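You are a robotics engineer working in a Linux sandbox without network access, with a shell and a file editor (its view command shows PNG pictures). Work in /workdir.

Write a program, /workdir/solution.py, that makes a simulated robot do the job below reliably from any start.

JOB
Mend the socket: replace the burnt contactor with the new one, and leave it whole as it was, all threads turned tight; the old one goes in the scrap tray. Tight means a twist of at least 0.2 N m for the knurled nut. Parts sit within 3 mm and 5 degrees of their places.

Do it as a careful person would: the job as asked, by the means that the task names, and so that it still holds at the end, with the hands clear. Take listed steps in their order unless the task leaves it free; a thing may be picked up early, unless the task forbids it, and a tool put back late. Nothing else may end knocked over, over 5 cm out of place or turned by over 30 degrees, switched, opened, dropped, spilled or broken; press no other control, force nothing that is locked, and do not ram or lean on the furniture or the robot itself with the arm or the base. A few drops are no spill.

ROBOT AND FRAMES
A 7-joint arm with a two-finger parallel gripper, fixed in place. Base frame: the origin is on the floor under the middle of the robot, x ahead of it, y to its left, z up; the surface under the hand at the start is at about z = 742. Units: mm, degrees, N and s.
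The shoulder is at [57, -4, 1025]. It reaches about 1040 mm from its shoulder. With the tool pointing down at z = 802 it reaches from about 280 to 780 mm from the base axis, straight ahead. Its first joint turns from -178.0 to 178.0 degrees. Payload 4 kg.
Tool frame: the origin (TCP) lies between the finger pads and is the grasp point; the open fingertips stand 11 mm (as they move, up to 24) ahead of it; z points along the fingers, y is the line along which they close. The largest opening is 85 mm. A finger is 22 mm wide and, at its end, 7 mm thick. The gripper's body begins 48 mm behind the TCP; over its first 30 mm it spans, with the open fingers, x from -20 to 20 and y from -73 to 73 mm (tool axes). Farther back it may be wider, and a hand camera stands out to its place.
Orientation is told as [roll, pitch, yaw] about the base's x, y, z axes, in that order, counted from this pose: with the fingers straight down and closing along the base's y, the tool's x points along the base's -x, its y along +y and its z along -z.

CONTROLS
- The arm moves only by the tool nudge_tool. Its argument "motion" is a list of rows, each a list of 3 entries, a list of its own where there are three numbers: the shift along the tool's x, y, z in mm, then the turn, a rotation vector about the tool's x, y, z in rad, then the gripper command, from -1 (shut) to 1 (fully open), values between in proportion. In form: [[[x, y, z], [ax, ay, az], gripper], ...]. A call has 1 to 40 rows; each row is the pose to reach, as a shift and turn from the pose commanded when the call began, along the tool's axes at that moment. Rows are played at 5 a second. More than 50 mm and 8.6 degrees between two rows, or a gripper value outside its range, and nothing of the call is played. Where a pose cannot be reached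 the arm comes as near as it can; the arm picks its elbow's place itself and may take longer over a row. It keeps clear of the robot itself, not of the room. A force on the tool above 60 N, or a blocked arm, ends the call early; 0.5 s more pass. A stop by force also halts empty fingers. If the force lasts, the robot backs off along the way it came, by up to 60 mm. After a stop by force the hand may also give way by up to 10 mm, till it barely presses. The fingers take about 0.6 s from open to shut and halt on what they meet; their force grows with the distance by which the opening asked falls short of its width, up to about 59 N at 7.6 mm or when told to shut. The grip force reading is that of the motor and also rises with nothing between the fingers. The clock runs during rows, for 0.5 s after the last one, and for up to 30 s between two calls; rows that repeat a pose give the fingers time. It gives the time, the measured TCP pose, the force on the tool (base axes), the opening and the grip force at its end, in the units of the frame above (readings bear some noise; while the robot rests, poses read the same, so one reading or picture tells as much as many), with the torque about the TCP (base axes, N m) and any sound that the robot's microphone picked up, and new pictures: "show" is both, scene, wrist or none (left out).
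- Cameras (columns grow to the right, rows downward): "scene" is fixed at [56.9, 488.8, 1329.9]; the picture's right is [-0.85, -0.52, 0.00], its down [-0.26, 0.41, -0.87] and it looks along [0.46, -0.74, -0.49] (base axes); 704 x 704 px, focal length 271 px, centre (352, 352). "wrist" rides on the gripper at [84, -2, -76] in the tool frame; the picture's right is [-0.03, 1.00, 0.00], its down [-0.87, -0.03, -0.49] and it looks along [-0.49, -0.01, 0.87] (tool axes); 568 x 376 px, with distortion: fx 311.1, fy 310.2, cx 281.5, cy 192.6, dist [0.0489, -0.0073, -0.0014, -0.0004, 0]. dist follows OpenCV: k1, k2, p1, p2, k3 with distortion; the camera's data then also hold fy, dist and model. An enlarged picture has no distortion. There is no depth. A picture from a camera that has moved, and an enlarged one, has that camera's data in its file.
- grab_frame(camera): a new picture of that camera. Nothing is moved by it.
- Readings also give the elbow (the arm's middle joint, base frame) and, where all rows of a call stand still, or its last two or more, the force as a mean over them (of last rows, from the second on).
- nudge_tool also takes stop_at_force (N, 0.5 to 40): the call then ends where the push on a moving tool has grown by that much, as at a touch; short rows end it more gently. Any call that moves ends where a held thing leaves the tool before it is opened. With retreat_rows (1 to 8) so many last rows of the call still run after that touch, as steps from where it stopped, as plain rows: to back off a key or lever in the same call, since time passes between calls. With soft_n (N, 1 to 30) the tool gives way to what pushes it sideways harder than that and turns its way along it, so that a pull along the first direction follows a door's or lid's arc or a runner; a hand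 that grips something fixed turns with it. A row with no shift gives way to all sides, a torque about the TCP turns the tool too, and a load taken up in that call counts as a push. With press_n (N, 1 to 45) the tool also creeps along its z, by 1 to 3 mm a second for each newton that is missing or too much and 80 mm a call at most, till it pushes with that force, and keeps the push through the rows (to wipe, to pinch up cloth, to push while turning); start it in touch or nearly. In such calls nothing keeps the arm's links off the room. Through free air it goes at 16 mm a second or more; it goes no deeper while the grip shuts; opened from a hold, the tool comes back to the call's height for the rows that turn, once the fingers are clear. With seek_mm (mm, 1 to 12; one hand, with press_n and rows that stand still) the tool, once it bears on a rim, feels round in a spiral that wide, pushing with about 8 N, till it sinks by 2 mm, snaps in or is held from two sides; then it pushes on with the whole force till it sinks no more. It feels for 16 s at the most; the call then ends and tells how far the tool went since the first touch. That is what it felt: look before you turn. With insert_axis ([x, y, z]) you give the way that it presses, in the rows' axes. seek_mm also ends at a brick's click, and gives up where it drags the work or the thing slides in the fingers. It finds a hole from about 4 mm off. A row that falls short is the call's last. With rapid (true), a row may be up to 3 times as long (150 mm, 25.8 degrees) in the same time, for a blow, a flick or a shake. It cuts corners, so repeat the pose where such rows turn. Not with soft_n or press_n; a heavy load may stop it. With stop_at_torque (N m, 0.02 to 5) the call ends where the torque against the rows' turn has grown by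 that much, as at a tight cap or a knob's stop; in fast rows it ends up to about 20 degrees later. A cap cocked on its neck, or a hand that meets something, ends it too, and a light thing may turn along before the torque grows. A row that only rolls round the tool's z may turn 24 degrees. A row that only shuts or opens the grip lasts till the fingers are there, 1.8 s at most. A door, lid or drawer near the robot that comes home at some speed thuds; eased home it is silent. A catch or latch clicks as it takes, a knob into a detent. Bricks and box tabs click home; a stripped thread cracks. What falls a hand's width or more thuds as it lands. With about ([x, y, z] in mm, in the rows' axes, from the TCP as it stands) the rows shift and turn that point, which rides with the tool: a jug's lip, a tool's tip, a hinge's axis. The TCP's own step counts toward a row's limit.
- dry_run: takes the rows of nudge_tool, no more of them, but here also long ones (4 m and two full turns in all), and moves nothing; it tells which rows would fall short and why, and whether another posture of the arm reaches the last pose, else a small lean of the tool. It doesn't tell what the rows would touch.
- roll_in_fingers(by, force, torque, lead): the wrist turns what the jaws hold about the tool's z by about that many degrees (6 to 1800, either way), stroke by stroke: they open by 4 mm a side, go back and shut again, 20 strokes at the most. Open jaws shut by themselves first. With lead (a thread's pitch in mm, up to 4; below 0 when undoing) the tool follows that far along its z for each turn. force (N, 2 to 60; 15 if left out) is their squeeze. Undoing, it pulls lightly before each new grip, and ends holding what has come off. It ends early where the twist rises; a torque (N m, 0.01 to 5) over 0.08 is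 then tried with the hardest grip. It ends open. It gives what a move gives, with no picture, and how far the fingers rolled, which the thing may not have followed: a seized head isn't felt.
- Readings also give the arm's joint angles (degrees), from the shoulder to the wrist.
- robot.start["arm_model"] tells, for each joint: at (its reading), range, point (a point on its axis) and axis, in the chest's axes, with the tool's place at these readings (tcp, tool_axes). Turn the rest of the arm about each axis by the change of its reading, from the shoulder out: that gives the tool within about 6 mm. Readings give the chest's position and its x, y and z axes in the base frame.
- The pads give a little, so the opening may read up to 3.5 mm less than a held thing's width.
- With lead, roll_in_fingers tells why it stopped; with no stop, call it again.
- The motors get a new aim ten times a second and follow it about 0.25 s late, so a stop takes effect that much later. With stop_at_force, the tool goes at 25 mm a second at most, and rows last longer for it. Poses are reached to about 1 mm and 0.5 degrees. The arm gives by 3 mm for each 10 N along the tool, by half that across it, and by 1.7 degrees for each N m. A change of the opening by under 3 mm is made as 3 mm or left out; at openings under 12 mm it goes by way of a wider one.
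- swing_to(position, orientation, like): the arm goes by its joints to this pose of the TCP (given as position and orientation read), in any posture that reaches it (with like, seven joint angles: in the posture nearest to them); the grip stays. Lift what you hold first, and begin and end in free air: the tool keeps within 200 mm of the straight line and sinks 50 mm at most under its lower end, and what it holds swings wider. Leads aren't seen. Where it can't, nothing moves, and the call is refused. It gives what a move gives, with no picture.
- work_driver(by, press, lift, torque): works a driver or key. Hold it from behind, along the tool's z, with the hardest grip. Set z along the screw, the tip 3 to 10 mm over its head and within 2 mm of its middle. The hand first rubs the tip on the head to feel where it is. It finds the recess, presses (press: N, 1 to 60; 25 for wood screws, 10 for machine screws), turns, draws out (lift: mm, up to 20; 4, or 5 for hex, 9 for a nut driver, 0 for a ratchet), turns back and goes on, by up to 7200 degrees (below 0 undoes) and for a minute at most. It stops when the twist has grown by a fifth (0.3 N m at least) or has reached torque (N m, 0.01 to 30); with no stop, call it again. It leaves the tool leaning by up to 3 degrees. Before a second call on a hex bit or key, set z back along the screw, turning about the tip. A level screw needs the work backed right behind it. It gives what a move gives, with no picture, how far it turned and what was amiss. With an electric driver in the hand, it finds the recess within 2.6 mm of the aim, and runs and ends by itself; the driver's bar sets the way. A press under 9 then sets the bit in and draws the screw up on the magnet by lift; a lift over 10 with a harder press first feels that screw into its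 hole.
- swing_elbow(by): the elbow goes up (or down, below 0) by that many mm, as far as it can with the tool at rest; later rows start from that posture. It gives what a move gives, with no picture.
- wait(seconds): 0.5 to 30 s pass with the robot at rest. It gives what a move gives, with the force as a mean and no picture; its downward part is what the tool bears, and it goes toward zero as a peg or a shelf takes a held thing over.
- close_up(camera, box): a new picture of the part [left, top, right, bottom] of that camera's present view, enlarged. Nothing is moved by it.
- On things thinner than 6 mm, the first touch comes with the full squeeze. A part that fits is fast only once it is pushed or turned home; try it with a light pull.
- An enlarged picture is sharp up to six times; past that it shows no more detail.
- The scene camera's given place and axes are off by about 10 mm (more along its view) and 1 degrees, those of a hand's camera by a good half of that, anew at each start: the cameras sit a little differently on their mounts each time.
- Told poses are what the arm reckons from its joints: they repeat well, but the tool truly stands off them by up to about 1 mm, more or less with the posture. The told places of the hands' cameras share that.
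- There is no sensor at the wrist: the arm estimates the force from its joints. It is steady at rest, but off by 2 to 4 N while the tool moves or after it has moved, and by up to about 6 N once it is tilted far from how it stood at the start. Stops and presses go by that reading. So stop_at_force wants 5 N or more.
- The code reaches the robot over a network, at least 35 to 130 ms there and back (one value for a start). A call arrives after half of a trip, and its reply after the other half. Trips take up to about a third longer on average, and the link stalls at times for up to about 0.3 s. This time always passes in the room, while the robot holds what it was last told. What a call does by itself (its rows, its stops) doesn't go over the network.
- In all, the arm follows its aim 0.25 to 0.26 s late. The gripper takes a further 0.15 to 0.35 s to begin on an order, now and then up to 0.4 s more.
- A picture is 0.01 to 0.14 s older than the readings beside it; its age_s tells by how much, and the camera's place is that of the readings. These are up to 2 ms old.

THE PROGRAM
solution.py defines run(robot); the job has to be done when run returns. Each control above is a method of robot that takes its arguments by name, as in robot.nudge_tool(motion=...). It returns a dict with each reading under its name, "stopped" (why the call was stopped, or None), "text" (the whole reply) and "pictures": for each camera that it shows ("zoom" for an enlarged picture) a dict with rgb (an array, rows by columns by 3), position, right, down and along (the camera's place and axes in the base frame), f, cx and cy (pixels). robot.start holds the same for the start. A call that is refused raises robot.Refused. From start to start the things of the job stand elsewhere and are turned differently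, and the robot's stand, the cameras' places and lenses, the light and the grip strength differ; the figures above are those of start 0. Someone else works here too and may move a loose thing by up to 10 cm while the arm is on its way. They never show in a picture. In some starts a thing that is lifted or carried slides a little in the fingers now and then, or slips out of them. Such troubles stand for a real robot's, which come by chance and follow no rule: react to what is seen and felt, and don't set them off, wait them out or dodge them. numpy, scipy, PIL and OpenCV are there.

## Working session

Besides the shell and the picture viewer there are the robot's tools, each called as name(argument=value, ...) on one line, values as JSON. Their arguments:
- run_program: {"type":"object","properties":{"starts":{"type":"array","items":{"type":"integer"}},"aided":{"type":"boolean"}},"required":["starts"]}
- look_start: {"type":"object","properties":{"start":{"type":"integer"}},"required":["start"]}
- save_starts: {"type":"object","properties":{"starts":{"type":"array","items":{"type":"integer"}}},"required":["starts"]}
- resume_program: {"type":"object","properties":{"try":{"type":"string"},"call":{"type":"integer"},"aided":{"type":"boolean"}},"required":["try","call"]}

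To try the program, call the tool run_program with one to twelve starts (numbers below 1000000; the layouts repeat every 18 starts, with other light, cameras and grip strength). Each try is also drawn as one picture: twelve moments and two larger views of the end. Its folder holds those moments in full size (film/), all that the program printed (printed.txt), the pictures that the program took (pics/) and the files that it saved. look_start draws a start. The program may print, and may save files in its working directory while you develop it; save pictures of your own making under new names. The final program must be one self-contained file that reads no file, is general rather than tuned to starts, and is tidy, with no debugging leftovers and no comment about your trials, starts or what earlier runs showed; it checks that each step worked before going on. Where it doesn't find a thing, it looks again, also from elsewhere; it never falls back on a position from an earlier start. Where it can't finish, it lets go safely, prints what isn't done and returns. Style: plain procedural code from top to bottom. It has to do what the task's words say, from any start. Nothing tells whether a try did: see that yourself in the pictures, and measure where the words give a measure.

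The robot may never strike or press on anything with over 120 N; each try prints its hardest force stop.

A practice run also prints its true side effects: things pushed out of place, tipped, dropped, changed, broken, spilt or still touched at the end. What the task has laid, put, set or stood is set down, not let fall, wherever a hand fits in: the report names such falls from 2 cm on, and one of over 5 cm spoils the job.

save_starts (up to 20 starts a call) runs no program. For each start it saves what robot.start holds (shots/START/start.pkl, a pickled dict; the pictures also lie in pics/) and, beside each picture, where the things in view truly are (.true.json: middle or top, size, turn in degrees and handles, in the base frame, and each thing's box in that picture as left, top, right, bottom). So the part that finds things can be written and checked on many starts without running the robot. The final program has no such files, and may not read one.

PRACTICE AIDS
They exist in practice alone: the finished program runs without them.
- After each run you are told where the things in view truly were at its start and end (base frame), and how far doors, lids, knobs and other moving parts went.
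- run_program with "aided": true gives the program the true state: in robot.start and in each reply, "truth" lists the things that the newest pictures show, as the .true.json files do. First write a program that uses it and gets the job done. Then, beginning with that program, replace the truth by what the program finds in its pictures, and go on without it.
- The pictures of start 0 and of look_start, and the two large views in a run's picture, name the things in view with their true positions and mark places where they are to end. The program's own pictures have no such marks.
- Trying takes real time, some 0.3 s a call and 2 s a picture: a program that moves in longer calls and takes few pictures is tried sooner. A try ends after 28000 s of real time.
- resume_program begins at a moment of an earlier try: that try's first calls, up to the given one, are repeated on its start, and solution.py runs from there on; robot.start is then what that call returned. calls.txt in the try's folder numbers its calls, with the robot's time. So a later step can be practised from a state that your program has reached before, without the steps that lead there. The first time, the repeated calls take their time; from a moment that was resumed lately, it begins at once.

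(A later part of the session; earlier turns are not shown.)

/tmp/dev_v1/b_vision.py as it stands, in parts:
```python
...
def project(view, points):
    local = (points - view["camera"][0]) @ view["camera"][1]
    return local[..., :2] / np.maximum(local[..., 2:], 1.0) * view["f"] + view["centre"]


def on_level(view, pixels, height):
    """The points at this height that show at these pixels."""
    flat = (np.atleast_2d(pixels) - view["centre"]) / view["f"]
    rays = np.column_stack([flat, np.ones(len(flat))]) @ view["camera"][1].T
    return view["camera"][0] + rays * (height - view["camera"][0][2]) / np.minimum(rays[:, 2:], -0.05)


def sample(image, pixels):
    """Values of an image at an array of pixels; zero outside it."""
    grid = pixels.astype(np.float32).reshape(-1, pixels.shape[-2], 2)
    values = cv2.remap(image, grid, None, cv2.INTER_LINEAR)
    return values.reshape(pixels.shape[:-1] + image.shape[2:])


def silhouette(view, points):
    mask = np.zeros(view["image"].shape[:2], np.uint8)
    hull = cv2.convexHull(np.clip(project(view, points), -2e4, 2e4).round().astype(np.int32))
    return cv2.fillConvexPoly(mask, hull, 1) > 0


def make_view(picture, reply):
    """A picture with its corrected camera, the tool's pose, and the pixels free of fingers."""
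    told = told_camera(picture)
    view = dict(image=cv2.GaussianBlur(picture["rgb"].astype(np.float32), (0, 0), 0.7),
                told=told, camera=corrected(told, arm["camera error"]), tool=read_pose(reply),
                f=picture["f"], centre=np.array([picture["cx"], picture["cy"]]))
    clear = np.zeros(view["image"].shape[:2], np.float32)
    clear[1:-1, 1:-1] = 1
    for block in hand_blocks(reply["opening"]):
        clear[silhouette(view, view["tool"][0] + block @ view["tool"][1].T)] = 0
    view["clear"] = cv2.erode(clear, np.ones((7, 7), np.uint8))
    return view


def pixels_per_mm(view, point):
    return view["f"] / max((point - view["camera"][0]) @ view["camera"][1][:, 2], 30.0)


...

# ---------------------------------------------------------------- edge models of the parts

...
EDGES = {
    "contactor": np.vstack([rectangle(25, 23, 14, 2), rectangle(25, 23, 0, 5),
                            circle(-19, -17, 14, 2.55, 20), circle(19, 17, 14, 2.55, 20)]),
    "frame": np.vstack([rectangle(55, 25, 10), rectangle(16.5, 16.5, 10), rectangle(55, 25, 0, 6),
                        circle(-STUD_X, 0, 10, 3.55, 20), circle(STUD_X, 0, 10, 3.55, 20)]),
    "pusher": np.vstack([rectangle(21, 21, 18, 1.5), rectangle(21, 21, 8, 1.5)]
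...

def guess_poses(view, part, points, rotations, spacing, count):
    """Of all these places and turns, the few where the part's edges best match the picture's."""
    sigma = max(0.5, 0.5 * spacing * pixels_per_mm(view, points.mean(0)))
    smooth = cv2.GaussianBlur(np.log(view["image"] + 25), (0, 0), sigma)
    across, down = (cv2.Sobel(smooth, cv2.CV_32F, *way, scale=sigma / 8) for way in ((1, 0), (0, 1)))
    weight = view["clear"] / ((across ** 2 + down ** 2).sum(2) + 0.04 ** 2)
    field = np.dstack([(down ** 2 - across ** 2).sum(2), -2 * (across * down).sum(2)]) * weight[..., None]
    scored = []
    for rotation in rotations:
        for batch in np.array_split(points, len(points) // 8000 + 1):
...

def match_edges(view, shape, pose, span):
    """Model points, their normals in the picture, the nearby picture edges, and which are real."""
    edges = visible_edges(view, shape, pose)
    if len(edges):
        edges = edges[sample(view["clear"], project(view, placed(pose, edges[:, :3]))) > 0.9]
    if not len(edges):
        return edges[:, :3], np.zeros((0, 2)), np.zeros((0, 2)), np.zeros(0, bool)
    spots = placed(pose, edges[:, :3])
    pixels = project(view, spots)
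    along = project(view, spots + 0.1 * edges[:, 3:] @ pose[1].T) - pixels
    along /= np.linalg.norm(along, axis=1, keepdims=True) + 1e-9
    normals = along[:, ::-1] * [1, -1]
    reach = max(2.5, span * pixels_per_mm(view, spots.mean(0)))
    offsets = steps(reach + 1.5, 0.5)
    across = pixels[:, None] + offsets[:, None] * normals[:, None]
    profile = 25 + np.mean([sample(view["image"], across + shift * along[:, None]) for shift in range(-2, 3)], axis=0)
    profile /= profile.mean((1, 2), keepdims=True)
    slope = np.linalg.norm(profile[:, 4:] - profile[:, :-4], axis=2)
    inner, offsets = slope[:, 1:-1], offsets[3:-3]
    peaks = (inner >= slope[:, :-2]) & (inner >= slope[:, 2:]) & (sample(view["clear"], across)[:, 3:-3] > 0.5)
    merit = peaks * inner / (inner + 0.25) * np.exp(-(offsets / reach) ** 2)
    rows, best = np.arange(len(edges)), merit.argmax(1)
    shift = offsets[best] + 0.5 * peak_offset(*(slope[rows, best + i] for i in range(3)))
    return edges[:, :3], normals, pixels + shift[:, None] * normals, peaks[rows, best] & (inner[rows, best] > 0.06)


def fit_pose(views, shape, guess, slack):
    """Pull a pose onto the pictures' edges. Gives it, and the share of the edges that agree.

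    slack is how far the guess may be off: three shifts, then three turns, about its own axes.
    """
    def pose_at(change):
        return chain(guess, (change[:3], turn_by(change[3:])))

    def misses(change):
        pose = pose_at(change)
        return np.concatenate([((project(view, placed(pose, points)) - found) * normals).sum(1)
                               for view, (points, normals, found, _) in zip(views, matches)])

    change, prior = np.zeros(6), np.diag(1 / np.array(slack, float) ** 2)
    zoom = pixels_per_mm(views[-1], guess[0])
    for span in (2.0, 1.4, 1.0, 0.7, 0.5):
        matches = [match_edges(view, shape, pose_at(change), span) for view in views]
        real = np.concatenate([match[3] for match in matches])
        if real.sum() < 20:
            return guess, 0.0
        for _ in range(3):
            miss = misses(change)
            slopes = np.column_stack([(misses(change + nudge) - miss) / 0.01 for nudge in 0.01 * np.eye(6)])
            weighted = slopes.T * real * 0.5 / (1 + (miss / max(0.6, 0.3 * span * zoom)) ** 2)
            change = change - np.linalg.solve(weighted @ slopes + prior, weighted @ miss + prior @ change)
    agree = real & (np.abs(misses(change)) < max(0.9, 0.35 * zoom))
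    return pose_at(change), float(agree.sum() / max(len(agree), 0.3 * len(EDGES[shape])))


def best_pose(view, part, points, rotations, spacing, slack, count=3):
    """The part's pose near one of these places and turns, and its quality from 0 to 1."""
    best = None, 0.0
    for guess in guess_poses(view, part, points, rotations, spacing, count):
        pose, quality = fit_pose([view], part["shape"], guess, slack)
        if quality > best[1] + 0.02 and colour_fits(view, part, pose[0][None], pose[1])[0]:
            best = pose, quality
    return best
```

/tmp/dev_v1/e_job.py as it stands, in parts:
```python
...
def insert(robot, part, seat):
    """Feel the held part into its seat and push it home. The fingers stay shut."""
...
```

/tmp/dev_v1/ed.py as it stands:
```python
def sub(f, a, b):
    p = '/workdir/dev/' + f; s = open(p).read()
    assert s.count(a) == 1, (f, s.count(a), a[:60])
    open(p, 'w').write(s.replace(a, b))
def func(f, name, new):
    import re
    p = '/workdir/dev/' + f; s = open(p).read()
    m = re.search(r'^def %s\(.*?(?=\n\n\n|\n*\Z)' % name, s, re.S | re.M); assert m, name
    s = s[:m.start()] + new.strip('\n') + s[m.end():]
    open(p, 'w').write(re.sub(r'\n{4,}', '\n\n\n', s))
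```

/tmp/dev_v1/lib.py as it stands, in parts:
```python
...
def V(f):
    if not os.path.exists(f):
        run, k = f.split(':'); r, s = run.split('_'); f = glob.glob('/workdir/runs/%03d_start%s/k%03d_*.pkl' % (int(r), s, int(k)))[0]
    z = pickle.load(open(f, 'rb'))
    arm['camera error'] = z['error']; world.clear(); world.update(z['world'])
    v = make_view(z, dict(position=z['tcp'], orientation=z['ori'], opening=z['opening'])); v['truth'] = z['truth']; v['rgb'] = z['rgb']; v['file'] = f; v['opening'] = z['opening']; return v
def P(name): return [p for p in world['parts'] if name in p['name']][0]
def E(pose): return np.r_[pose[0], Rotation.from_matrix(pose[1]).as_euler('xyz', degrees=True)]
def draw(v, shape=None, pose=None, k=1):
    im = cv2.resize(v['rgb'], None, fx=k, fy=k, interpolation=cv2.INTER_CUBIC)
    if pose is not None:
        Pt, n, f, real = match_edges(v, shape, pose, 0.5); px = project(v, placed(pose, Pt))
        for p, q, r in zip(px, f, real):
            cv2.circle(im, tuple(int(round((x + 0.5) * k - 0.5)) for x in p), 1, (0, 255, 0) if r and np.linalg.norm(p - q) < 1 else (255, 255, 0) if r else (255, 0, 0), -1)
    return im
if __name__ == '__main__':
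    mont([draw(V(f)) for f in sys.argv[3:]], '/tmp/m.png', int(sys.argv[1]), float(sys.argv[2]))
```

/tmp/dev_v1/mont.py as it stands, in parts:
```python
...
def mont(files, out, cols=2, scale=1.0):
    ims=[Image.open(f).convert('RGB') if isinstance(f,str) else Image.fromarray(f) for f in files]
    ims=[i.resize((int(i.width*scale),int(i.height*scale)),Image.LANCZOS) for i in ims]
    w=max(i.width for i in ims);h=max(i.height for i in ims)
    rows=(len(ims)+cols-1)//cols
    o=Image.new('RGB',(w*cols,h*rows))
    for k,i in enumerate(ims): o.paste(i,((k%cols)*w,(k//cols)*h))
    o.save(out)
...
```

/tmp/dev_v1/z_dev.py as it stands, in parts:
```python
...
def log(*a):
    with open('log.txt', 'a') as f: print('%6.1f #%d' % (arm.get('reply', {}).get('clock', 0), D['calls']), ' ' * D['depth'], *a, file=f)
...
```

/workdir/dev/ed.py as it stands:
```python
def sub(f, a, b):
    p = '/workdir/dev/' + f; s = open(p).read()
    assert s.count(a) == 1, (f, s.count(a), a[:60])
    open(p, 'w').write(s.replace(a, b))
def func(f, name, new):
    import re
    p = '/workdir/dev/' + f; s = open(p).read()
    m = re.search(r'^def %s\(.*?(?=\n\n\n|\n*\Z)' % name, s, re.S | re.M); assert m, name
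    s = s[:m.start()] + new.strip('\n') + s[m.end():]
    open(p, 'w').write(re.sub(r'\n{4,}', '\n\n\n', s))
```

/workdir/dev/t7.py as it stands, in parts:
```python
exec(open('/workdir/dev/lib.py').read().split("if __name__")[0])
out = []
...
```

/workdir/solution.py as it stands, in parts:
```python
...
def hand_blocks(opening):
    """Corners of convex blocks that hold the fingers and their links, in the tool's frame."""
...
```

View /tmp/m.png

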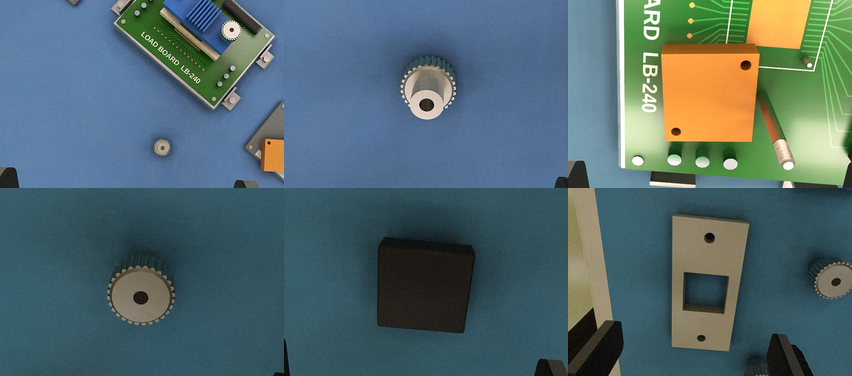

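```bash
cd /workdir/dev; cat > a_head.py <<'EOF'
"""Mend the test socket: swap the burnt contactor for the new one.

The socket is a stack on a fixed load board: contactor (on two dowels), guide frame (on two
studs), pusher block (in the frame's window), finned bridge (on the studs), two knurled nuts.

Lengths are in mm and angles in degrees. A pose is a pair (point, rotation matrix). A part's own
frame has its origin in the middle of its foot, x along its length and z up. The board's frame
has its origin under the contactor, x along the studs and y away from the robot. Sizes are
nominal; the scale of the socket at hand is measured and multiplies them.
"""
from itertools import combinations, product

import cv2
import numpy as np
from scipy.optimize import least_squares
from scipy.spatial import ConvexHull
from scipy.spatial.transform import Rotation

# The robot
BENCH_ABOUT = 742.0                       # rough height of the bench, for the first look only
TOOL_DOWN = np.diag([-1.0, 1.0, -1.0])    # the tool's axes at orientation [0, 0, 0]
SHOULDER = np.array([60.0, 0.0, 1025.0])
UPPER_ARM, FOREARM, HAND_LENGTH = 421.0, 314.0, 309.5
ARM_LENGTH = 733.0                        # shoulder to wrist, all but stretched
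WRIST_RANGE = (15.0, 345.0)               # the tool's yaw, counted from the arm's bearing
STROKE = (30.0, 330.0)                    # the part of that range used to turn a nut
UP = np.array([0.0, 0.0, 1.0])

# The socket
BOARD_HEIGHT = 22.0
STUD_X = 43.0
FIN_TOP = 58.0
NUT_TOP = 73.0
PITCH = 1.0
THREAD_LENGTH = 7.0
TIGHT = 0.5                               # N m; well over the 0.2 asked and over the reading's noise
GOLD_PADS = np.array([[x, -42.0, 0.0] for x in np.linspace(-50, 50, 14)])

# What stands on the board's frame: the span in x, the span in y, and the top
BOARD_BLOCKS = [((-103, 103), (-77, 77), 0),                                # board
                ((-126, 126), (-60, 60), -13),                              # brackets
                ((-77, 77), (56, 68), 10),                                  # connectors
                ((-86, -78), (-49, -9), 10), ((78, 86), (-49, -9), 10),     # capacitors
                ((-46, -40), (-3, 3), 58), ((40, 46), (-3, 3), 58),         # studs
                ((-21, -17), (-19, -15), 9.5), ((17, 21), (15, 19), 9.5)]   # dowels

# The scrap tray
TRAY_HEIGHT = 29.0
TRAY_FLOOR = 4.0
TRAY_WALL = 4.0

# size; height of the foot over the board when seated; depth of the fit; the turn after which
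# the part looks the same again
SHAPES = {
    "contactor": dict(size=(50, 46, 14), seat=0, depth=9, repeat=180),
    "frame": dict(size=(110, 50, 10), seat=14, depth=42, repeat=180),
    "pusher": dict(size=(42, 42, 19), seat=17, depth=7, repeat=90),
    "bridge": dict(size=(110, 44, 22), seat=36, depth=20, repeat=180),
    "nut": dict(size=(26.5, 26.5, 27), seat=46, depth=4, repeat=15),
}
NUT_HEAD = 14.5                           # height over a nut's foot at which the fingertips take it

# How far a fit may move a part: three shifts and three turns, along and about the base's axes
FREE = [5, 5, 5, 5, 5, 5]
RESTING = [5, 5, 0.05, 0.03, 0.03, 5]

# Where a part is tried, one after another, when it catches on its way into its seat
FEELING = [(0, 0), (0, 0), (1.2, 0), (-1.2, 0), (0, 1.1), (0, -1.1), (2.4, 0), (-2.4, 0),
           (1.2, 1.1), (-1.2, -1.1), (1.2, -1.1), (-1.2, 1.1)]

arm = {}      # commanded pose and opening, last readings, the hand camera's mount and its error
world = {}    # the board's pose, the socket's scale, the bench's height, the tray, the parts


class GiveUp(Exception):
    """The job cannot go on; the message tells what was seen."""


# ---------------------------------------------------------------- geometry

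def turn(axis, degrees):
    return Rotation.from_euler(axis, degrees, degrees=True).as_matrix()


def turn_by(vector):
    return Rotation.from_rotvec(vector, degrees=True).as_matrix()


def turn_onto(first, second):
    """The least turn that takes one unit vector to another."""
    axis = np.cross(first, second)
    sine = np.linalg.norm(axis)
    return turn_by(axis / (sine + 1e-12) * np.degrees(np.arctan2(sine, first @ second)))


def wrap(angle, period=360.0):
    return (angle + period / 2) % period - period / 2


def heading(vector):
    return float(np.degrees(np.arctan2(vector[1], vector[0])))


def lean(rotation):
    return float(np.degrees(np.arccos(np.clip(rotation[2, 2], -1, 1))))


def chain(outer, inner):
    return outer[0] + outer[1] @ inner[0], outer[1] @ inner[1]


def inverse(pose):
    return -pose[1].T @ pose[0], pose[1].T


def raised(pose, by):
    return pose[0] + by * UP, pose[1]


def backed(pose, by):
    return pose[0] - by * pose[1][:, 2], pose[1]


def at_height(point, height):
    return np.array([point[0], point[1], height])


def flat_distance(first, second):
    return np.linalg.norm((first - second)[..., :2], axis=-1)


def placed(pose, nominal_points):
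    """Where points of a part or of the board lie when it has this pose."""
    return pose[0] + world["scale"] * np.asarray(nominal_points, float) @ pose[1].T


def lattice(xs, ys, zs):
    return np.stack(np.meshgrid(xs, ys, zs), -1).reshape(-1, 3).astype(float)


def steps(half, step):
    count = int(half / step)
    return np.arange(-count, count + 1) * step


def patch(half, step):
    return lattice(steps(half, step), steps(half, step), [0])


# ---------------------------------------------------------------- models of the parts and the hand

def line(start, end, spacing):
    """Rows of point and direction along a straight edge."""
    start, end = np.array(start, float), np.array(end, float)
    length = np.linalg.norm(end - start)
    count = max(2, int(length / spacing))
    points = start + np.outer((np.arange(count) + 0.5) / count, end - start)
    return np.hstack([points, np.tile((end - start) / length, (count, 1))])


def rectangle(half_x, half_y, z, spacing):
    x, y = half_x - 0.7, half_y - 0.7
    return np.vstack([line((-x, side * half_y, z), (x, side * half_y, z), spacing) for side in (-1, 1)]
                     + [line((side * half_x, -y, z), (side * half_x, y, z), spacing) for side in (-1, 1)])


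def circle(x, y, z, radius, count):
    angles = np.arange(count) * 2 * np.pi / count
    cos, sin, zero = np.cos(angles), np.sin(angles), np.zeros(count)
    return np.column_stack([x + radius * cos, y + radius * sin, z + zero, -sin, cos, zero])


def posts(feet, top, spacing):
    return np.vstack([line(foot[:3], at_height(foot, top), spacing) for foot in feet])


def block(half_x, half_y, *heights):
    return lattice([-half_x, half_x], [-half_y, half_y], heights)


def block_edges(half_x, half_y, foot, top, spacing):
    return np.vstack([rectangle(half_x, half_y, top, spacing), rectangle(half_x, half_y, foot, 1.5 * spacing),
                      posts(block(half_x, half_y, foot), top, 1.5 * spacing)])


def hole_pair(x, y, top, radius):
    return np.vstack([circle(side * x, side * y, z, radius, 20) for side in (-1, 1) for z in (0, top)])


def drum(radius, *heights):
    return np.vstack([circle(0, 0, z, radius, 36)[:, :3] for z in heights])


# Corners of the convex solids that make up each part
SOLIDS = {
    "contactor": [block(25, 23, 0, 14)],
    "frame": [block(55, 25, 0, 10)],
    "pusher": [block(21, 21, 8, 18), block(15.4, 15.4, 0, 8)],
    "bridge": [block(54.8, 21.85, 0, 10), block(16.3, 19.5, 10, 22)],
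    "nut": [drum(13, 14, 27), drum(8, 0, 14)],
}
PLANES = {shape: [np.unique(ConvexHull(solid).equations.round(4), axis=0) for solid in solids]
          for shape, solids in SOLIDS.items()}

# Edges that show wherever they face the camera
CREASES = {
    "contactor": np.vstack([block_edges(25, 23, 0, 14, 2), hole_pair(19, 17, 14, 2.55)]),
    "frame": np.vstack([block_edges(55, 25, 0, 10, 3), hole_pair(STUD_X, 0, 10, 3.55),
                        rectangle(16.5, 16.5, 10, 3), rectangle(16.5, 16.5, 0, 3)]),
    "pusher": np.zeros((0, 6)),
    "bridge": np.vstack([block_edges(54.8, 21.85, 0, 10, 3), hole_pair(STUD_X, 0, 10, 3.55)]
                        + [line((x + side, -18, 22), (x + side, 18, 22), 7)
                           for x in steps(15, 5) for side in (-1.3, 1.3)]),
    "nut": np.vstack([circle(0, 0, 27, 3, 30), circle(0, 0, 27, 11.3, 40),
                      circle(0, 0, 0, 3, 30), circle(0, 0, 0, 8, 36)]),
}

# Edges that show only as a part of the outline
OUTLINES = {
    "pusher": np.vstack([block_edges(21, 21, 8, 18, 1.3), block_edges(15.4, 15.4, 0, 8, 1.3)]),
    "nut": np.vstack([circle(0, 0, 14, 13, 36), circle(0, 0, 27, 13, 36),
                      posts(drum(13, 14), 27, 2), posts(drum(8, 0), 14, 2)]),
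}

# Where a part's colour is read: four points on its face, then four about its middle
COLOUR_SPOTS = {
    "contactor": np.vstack([block(22, 9, 13), block(3, 3, 14)]),
    "frame": np.vstack([block(29, 12, 7), block(3, 3, 10)]),
    "pusher": np.vstack([block(13, 13, 14), block(3, 3, 19)]),
    "bridge": np.vstack([block(28, 12, 7), block(5, 5, 22)]),
    "nut": np.vstack([block(5, 5, 26), block(0.5, 0.5, 27)]),
}

# Ways to grip a part, the one that suits the socket first: the tool's axes in the part's frame,
# the width held, and places for the fingertips on the plane midway between the gripped faces
GRIPS = {
    "contactor": [(TOOL_DOWN, 46, lattice(steps(24, 4), [0], np.arange(3, 14, 2))),
                  (turn("z", 90) @ TOOL_DOWN, 50, lattice([0], steps(20, 4), np.arange(3, 14, 2)))],
    "frame": [(TOOL_DOWN, 50, lattice(steps(52, 4), [0], np.arange(1.5, 10, 2)))],
    "pusher": [(TOOL_DOWN, 42, lattice(steps(20, 4), [0], np.arange(9, 19, 2)))],
    "bridge": [(TOOL_DOWN, 44, lattice(steps(52, 4), [0], np.arange(1.5, 10, 2)))],
    "nut": [(TOOL_DOWN, 26.5, lattice(steps(8, 4), [0], np.arange(NUT_HEAD, 27, 2)))],
}
for plate, way_round in product(("frame", "bridge"), (90, -90)):
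    GRIPS[plate].append((turn("x", way_round), 10, lattice([30, 34, 38], steps(20, 4), [5])))

# The ways in which a part can be set down, best first: how many more times it then has to be
# turned, and its direction that points down. Set down aslant on an edge, it tips onto its foot.
SIDES = [np.array(side, float) for side in ((1, 0, 0), (-1, 0, 0), (0, 1, 0), (0, -1, 0))]
STANDS = ([(0, -UP)] + [(0.5, 0.82 * side - 0.57 * UP) for side in SIDES]
          + [(1, side) for side in SIDES] + [(2, UP)])


def corners(shape):
    return np.vstack(SOLIDS[shape])


def middle_of(shape, pose):
    return placed(pose, SHAPES[shape]["size"][2] / 2 * UP)


def tip_reach(opening):
    """How far the fingertips stand ahead of the TCP."""
    return float(np.interp(opening, [0, 28, 40, 50, 65, 85], [24, 23.9, 22.9, 21.2, 17.9, 11.2]))


def finger_blocks(opening):
    """Corners of convex blocks that hold the fingers and their links, in the tool's frame."""
    inner, tip = opening / 2, tip_reach(opening)
    finger = np.vstack([lattice([-11, 11], [inner, inner + 7], [tip]),
                        lattice([-11, 11], [inner, inner + 14], [tip - 8, tip - 38])])
    links = np.vstack([lattice([-14, 14], [inner + 2, inner + 20], [tip - 34]),
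                       lattice([-20, 20], [inner + 2, inner + 34], [tip - 48]),
                       lattice([-20, 20], [8, inner + 38], [-60])])
    return [solid * [1, side, 1] for solid in (finger, links) for side in (1, -1)]


def filled(solid, count):
    """Points spread through a convex solid, along the lines between its corners."""
    pairs = np.array(list(combinations(solid[::len(solid) // 16 + 1], 2)))
    return np.vstack([solid, *np.linspace(pairs[:, 0], pairs[:, 1], count + 2)[1:-1]])


def hand_points(opening):
    """Points all over the fingers, the camera and the wrist, in the tool's frame."""
    return np.vstack([filled(solid, 2) for solid in finger_blocks(opening)]
                     + [lattice(np.linspace(56, 104, 6), steps(45, 9), [-64]), drum(42, -80, -110, -150)])
EOF
python3 - <<'EOF'
import sys, re; sys.path.insert(0, '/workdir/dev')
from ed import *
p = '/workdir/dev/b_vision.py'; s = open(p).read()
a = s.index('# ---------------------------------------------------------------- edge models'); b = s.index('def match_edges')
s = s[:a] + '''# ---------------------------------------------------------------- fitting a model to pictures

def hidden(shape, points, eye, also_behind):
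    """Which of these points have the part between them and an eye, or else right behind them."""
    result = np.zeros(len(points), bool)
    for planes in PLANES[shape]:
        slope = (eye - points) @ planes[:, :3].T + 1e-9
        share = -(points @ planes[:, :3].T + planes[:, 3] + 0.03) / slope
        enter, leave = np.where(slope < 0, share, -np.inf).max(1), np.where(slope > 0, share, np.inf).min(1)
        result |= (enter < leave) & ((leave > 0) | also_behind)
    return result


def visible_edges(view, shape, pose):
    eye = pose[1].T @ (view["camera"][0] - pose[0]) / world["scale"]
    return np.vstack([table[shape][~hidden(shape, table[shape][:, :3], eye, table is OUTLINES)]
                      for table in (CREASES, OUTLINES) if shape in table])


def colour_fits(view, part, points, rotation):
    """For each of several places: has the picture this part's colours there?"""
    pixels = project(view, points[:, None] + placed((0, rotation), COLOUR_SPOTS[part["shape"]]))
    seen = sample(view["clear"], pixels)[..., None] + 1e-6
    colours = sample(view["image"], pixels) * seen
    face = colours[:, :4].sum(1) / seen[:, :4].sum(1) + 1
    middle = colours[:, 4:].sum(1) / seen[:, 4:].sum(1) + 1
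    red, green, blue = face.T
    top_hidden = -rotation[:, 2] @ view["camera"][1][:, 2] < 0.35
    dark_middle = middle[:, 0] < 0.65 * red
    if part["shape"] == "contactor":
        return (red > 1.05 * green) & (red > 1.6 * blue) & (dark_middle == (part["burnt"] and not top_hidden))
    if part["shape"] == "frame":
        return (red > 0.95 * blue) & (red > 0.75 * green) & (green > 0.7 * red) & (green > 60)
    if part["shape"] == "pusher":
        return (face.max(1) < 130) & (face.max(1) < 1.6 * face.min(1) + 6)
    if part["shape"] == "bridge":
        return (blue > 1.2 * red) & (blue > 1.05 * green)
    return top_hidden | (dark_middle & (face.max(1) < 1.9 * face.min(1)))


def edge_field(view, blur):
    """How clearly and which way the picture's edges run, as vectors at twice their angle."""
    sigma = max(0.5, blur)
    smooth = cv2.GaussianBlur(np.log(view["image"] + 25), (0, 0), sigma)
    across, down = (cv2.Sobel(smooth, cv2.CV_32F, *way, scale=sigma / 8) for way in ((1, 0), (0, 1)))
    weight = view["clear"] / ((across ** 2 + down ** 2).sum(2) + 0.04 ** 2)
    return np.dstack([(down ** 2 - across ** 2).sum(2), -2 * (across * down).sum(2)]) * weight[..., None]


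def edge_scores(view, field, shape, points, rotation):
    """For each of several places: how well do the part's edges run along the picture's?"""
    edges = visible_edges(view, shape, (points.mean(0), rotation))
    spots = points[:, None] + placed((0, rotation), edges[:, :3])
    pixels = project(view, spots)
    x, y = np.moveaxis(project(view, spots + edges[:, 3:] @ rotation.T) - pixels, 2, 0)
    seen = sample(field, pixels)
    return ((seen[..., 0] * (x * x - y * y) + seen[..., 1] * 2 * x * y) / (x * x + y * y + 1e-9)).mean(1)


def guess_poses(views, part, trials, spacing, count):
    """Of many trials, each some places with one rotation, the few unlike poses that match best."""
    shape, scored, best = part["shape"], [], []
    fields = [edge_field(view, 0.5 * spacing * pixels_per_mm(view, trials[0][0].mean(0))) for view in views]
    for points, rotation in trials:
        points = points[np.mean([colour_fits(view, part, points, rotation) for view in views], axis=0) > 0.5]
        if len(points):
            scores = sum(edge_scores(view, field, shape, points, rotation) for view, field in zip(views, fields))
            scored += [(scores[i], points[i], rotation) for i in np.argsort(-scores)[:30]]
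    for _, point, rotation in sorted(scored, key=lambda item: -item[0]):
        marks = placed((point, rotation), corners(shape))
        if all(np.linalg.norm(marks[:, None] - placed(pose, corners(shape)), axis=2).min(1).max() > 2 * spacing
               for pose in best):
            best.append((point, rotation))
            if len(best) == count:
                break
    return best


''' + s[b:]
s = s.replace('for block in hand_blocks(reply["opening"]):\n        clear[silhouette(view, view["tool"][0] + block @', 'for solid in finger_blocks(reply["opening"]):\n        clear[silhouette(view, view["tool"][0] + solid @')
s = s.replace('''    """Pull a pose onto the pictures' edges. Gives it, and the share of the edges that agree.

    slack is how far the guess may be off: three shifts, then three turns, about its own axes.
    """''', '''    """Pull a pose onto the pictures' edges. Gives it, and the share of the edges that agree."""''')
s = s.replace('return chain(guess, (change[:3], turn_by(change[3:])))', 'return guess[0] + change[:3], turn_by(change[3:]) @ guess[1]')
s = s.replace('''    return pose_at(change), float(agree.sum() / max(len(agree), 0.3 * len(EDGES[shape])))''', '''    in_full = sum(len(visible_edges(view, shape, pose_at(change))) for view in views)
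    return pose_at(change), float(agree.sum() / max(len(agree), 0.4 * in_full))''')
s = s.replace('''def best_pose(view, part, points, rotations, spacing, slack, count=3):''', 'def best_pose(view, part, points, rotations, spacing, slack):')
s = s.replace('guess_poses(view, part, points, rotations, spacing, count):\n        pose', 'guess_poses([view], part, [(points, rotation) for rotation in rotations], spacing, 3):\n        pose')
s = s.replace('''    if len(edges):
        edges = edges[sample(view["clear"], project(view, placed(pose, edges[:, :3]))) > 0.9]''', '''    edges = edges[sample(view["clear"], project(view, placed(pose, edges[:, :3]))) > 0.9]''')
open(p, 'w').write(s)
EOF
cat > t8.py <<'EOF'
exec(open('/workdir/dev/lib.py').read().split("if __name__")[0])
v = V('10_1:18'); t = [t for t in v['truth'] if 'nut' in t['name']]; print(t, world['scale'], world['bench'])
c = np.array(t[0].get('centre', t[0].get('top')), float)
part = P('left'); R = turn('x', 180)
pose, q = best_pose(v, part, at_height(c, world['bench'] + 27 * world['scale']) + patch(6, 1), [R], 1, RESTING); print(E(pose), q)
a = draw(v, 'nut', pose, 3)[350:750, 650:1050]
v = V('10_13:54'); part = P('left'); 
pose, q = best_pose(v, part, on_level(v, [280, 215], world['bench'] + 29)[0] - 29 * UP + patch(6, 1), [np.eye(3)], 1, RESTING); print(E(pose), q)
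b = draw(v, 'nut', pose, 3)[400:800, 650:1050]
mont([a, b], '/tmp/m.png', 2, 1)
EOF
python3 t8.py
```

```text
[{'name': 'knurled nut', 'centre': [504.0, 230.0, 761.0], 'size': [26.0, 26.0, 27.0], 'yaw': 101.0, 'tilt': 180, 'foot_top_z': [748.0, 774.0]}, {'name': 'knurled nut', 'centre': [681.0, 251.0, 830.0], 'size': [26.0, 26.0, 27.0], 'yaw': 67.0, 'tilt': 0, 'foot_top_z': [816.0, 843.0]}] 0.991475624546358 747.5766263451826
[504.04 230.36 774.35 180.    -0.    -0.97] 0.7459016393442623
[ 372.1  -345.51  738.11    0.     -0.     -0.93] 0.8346456692913385
```

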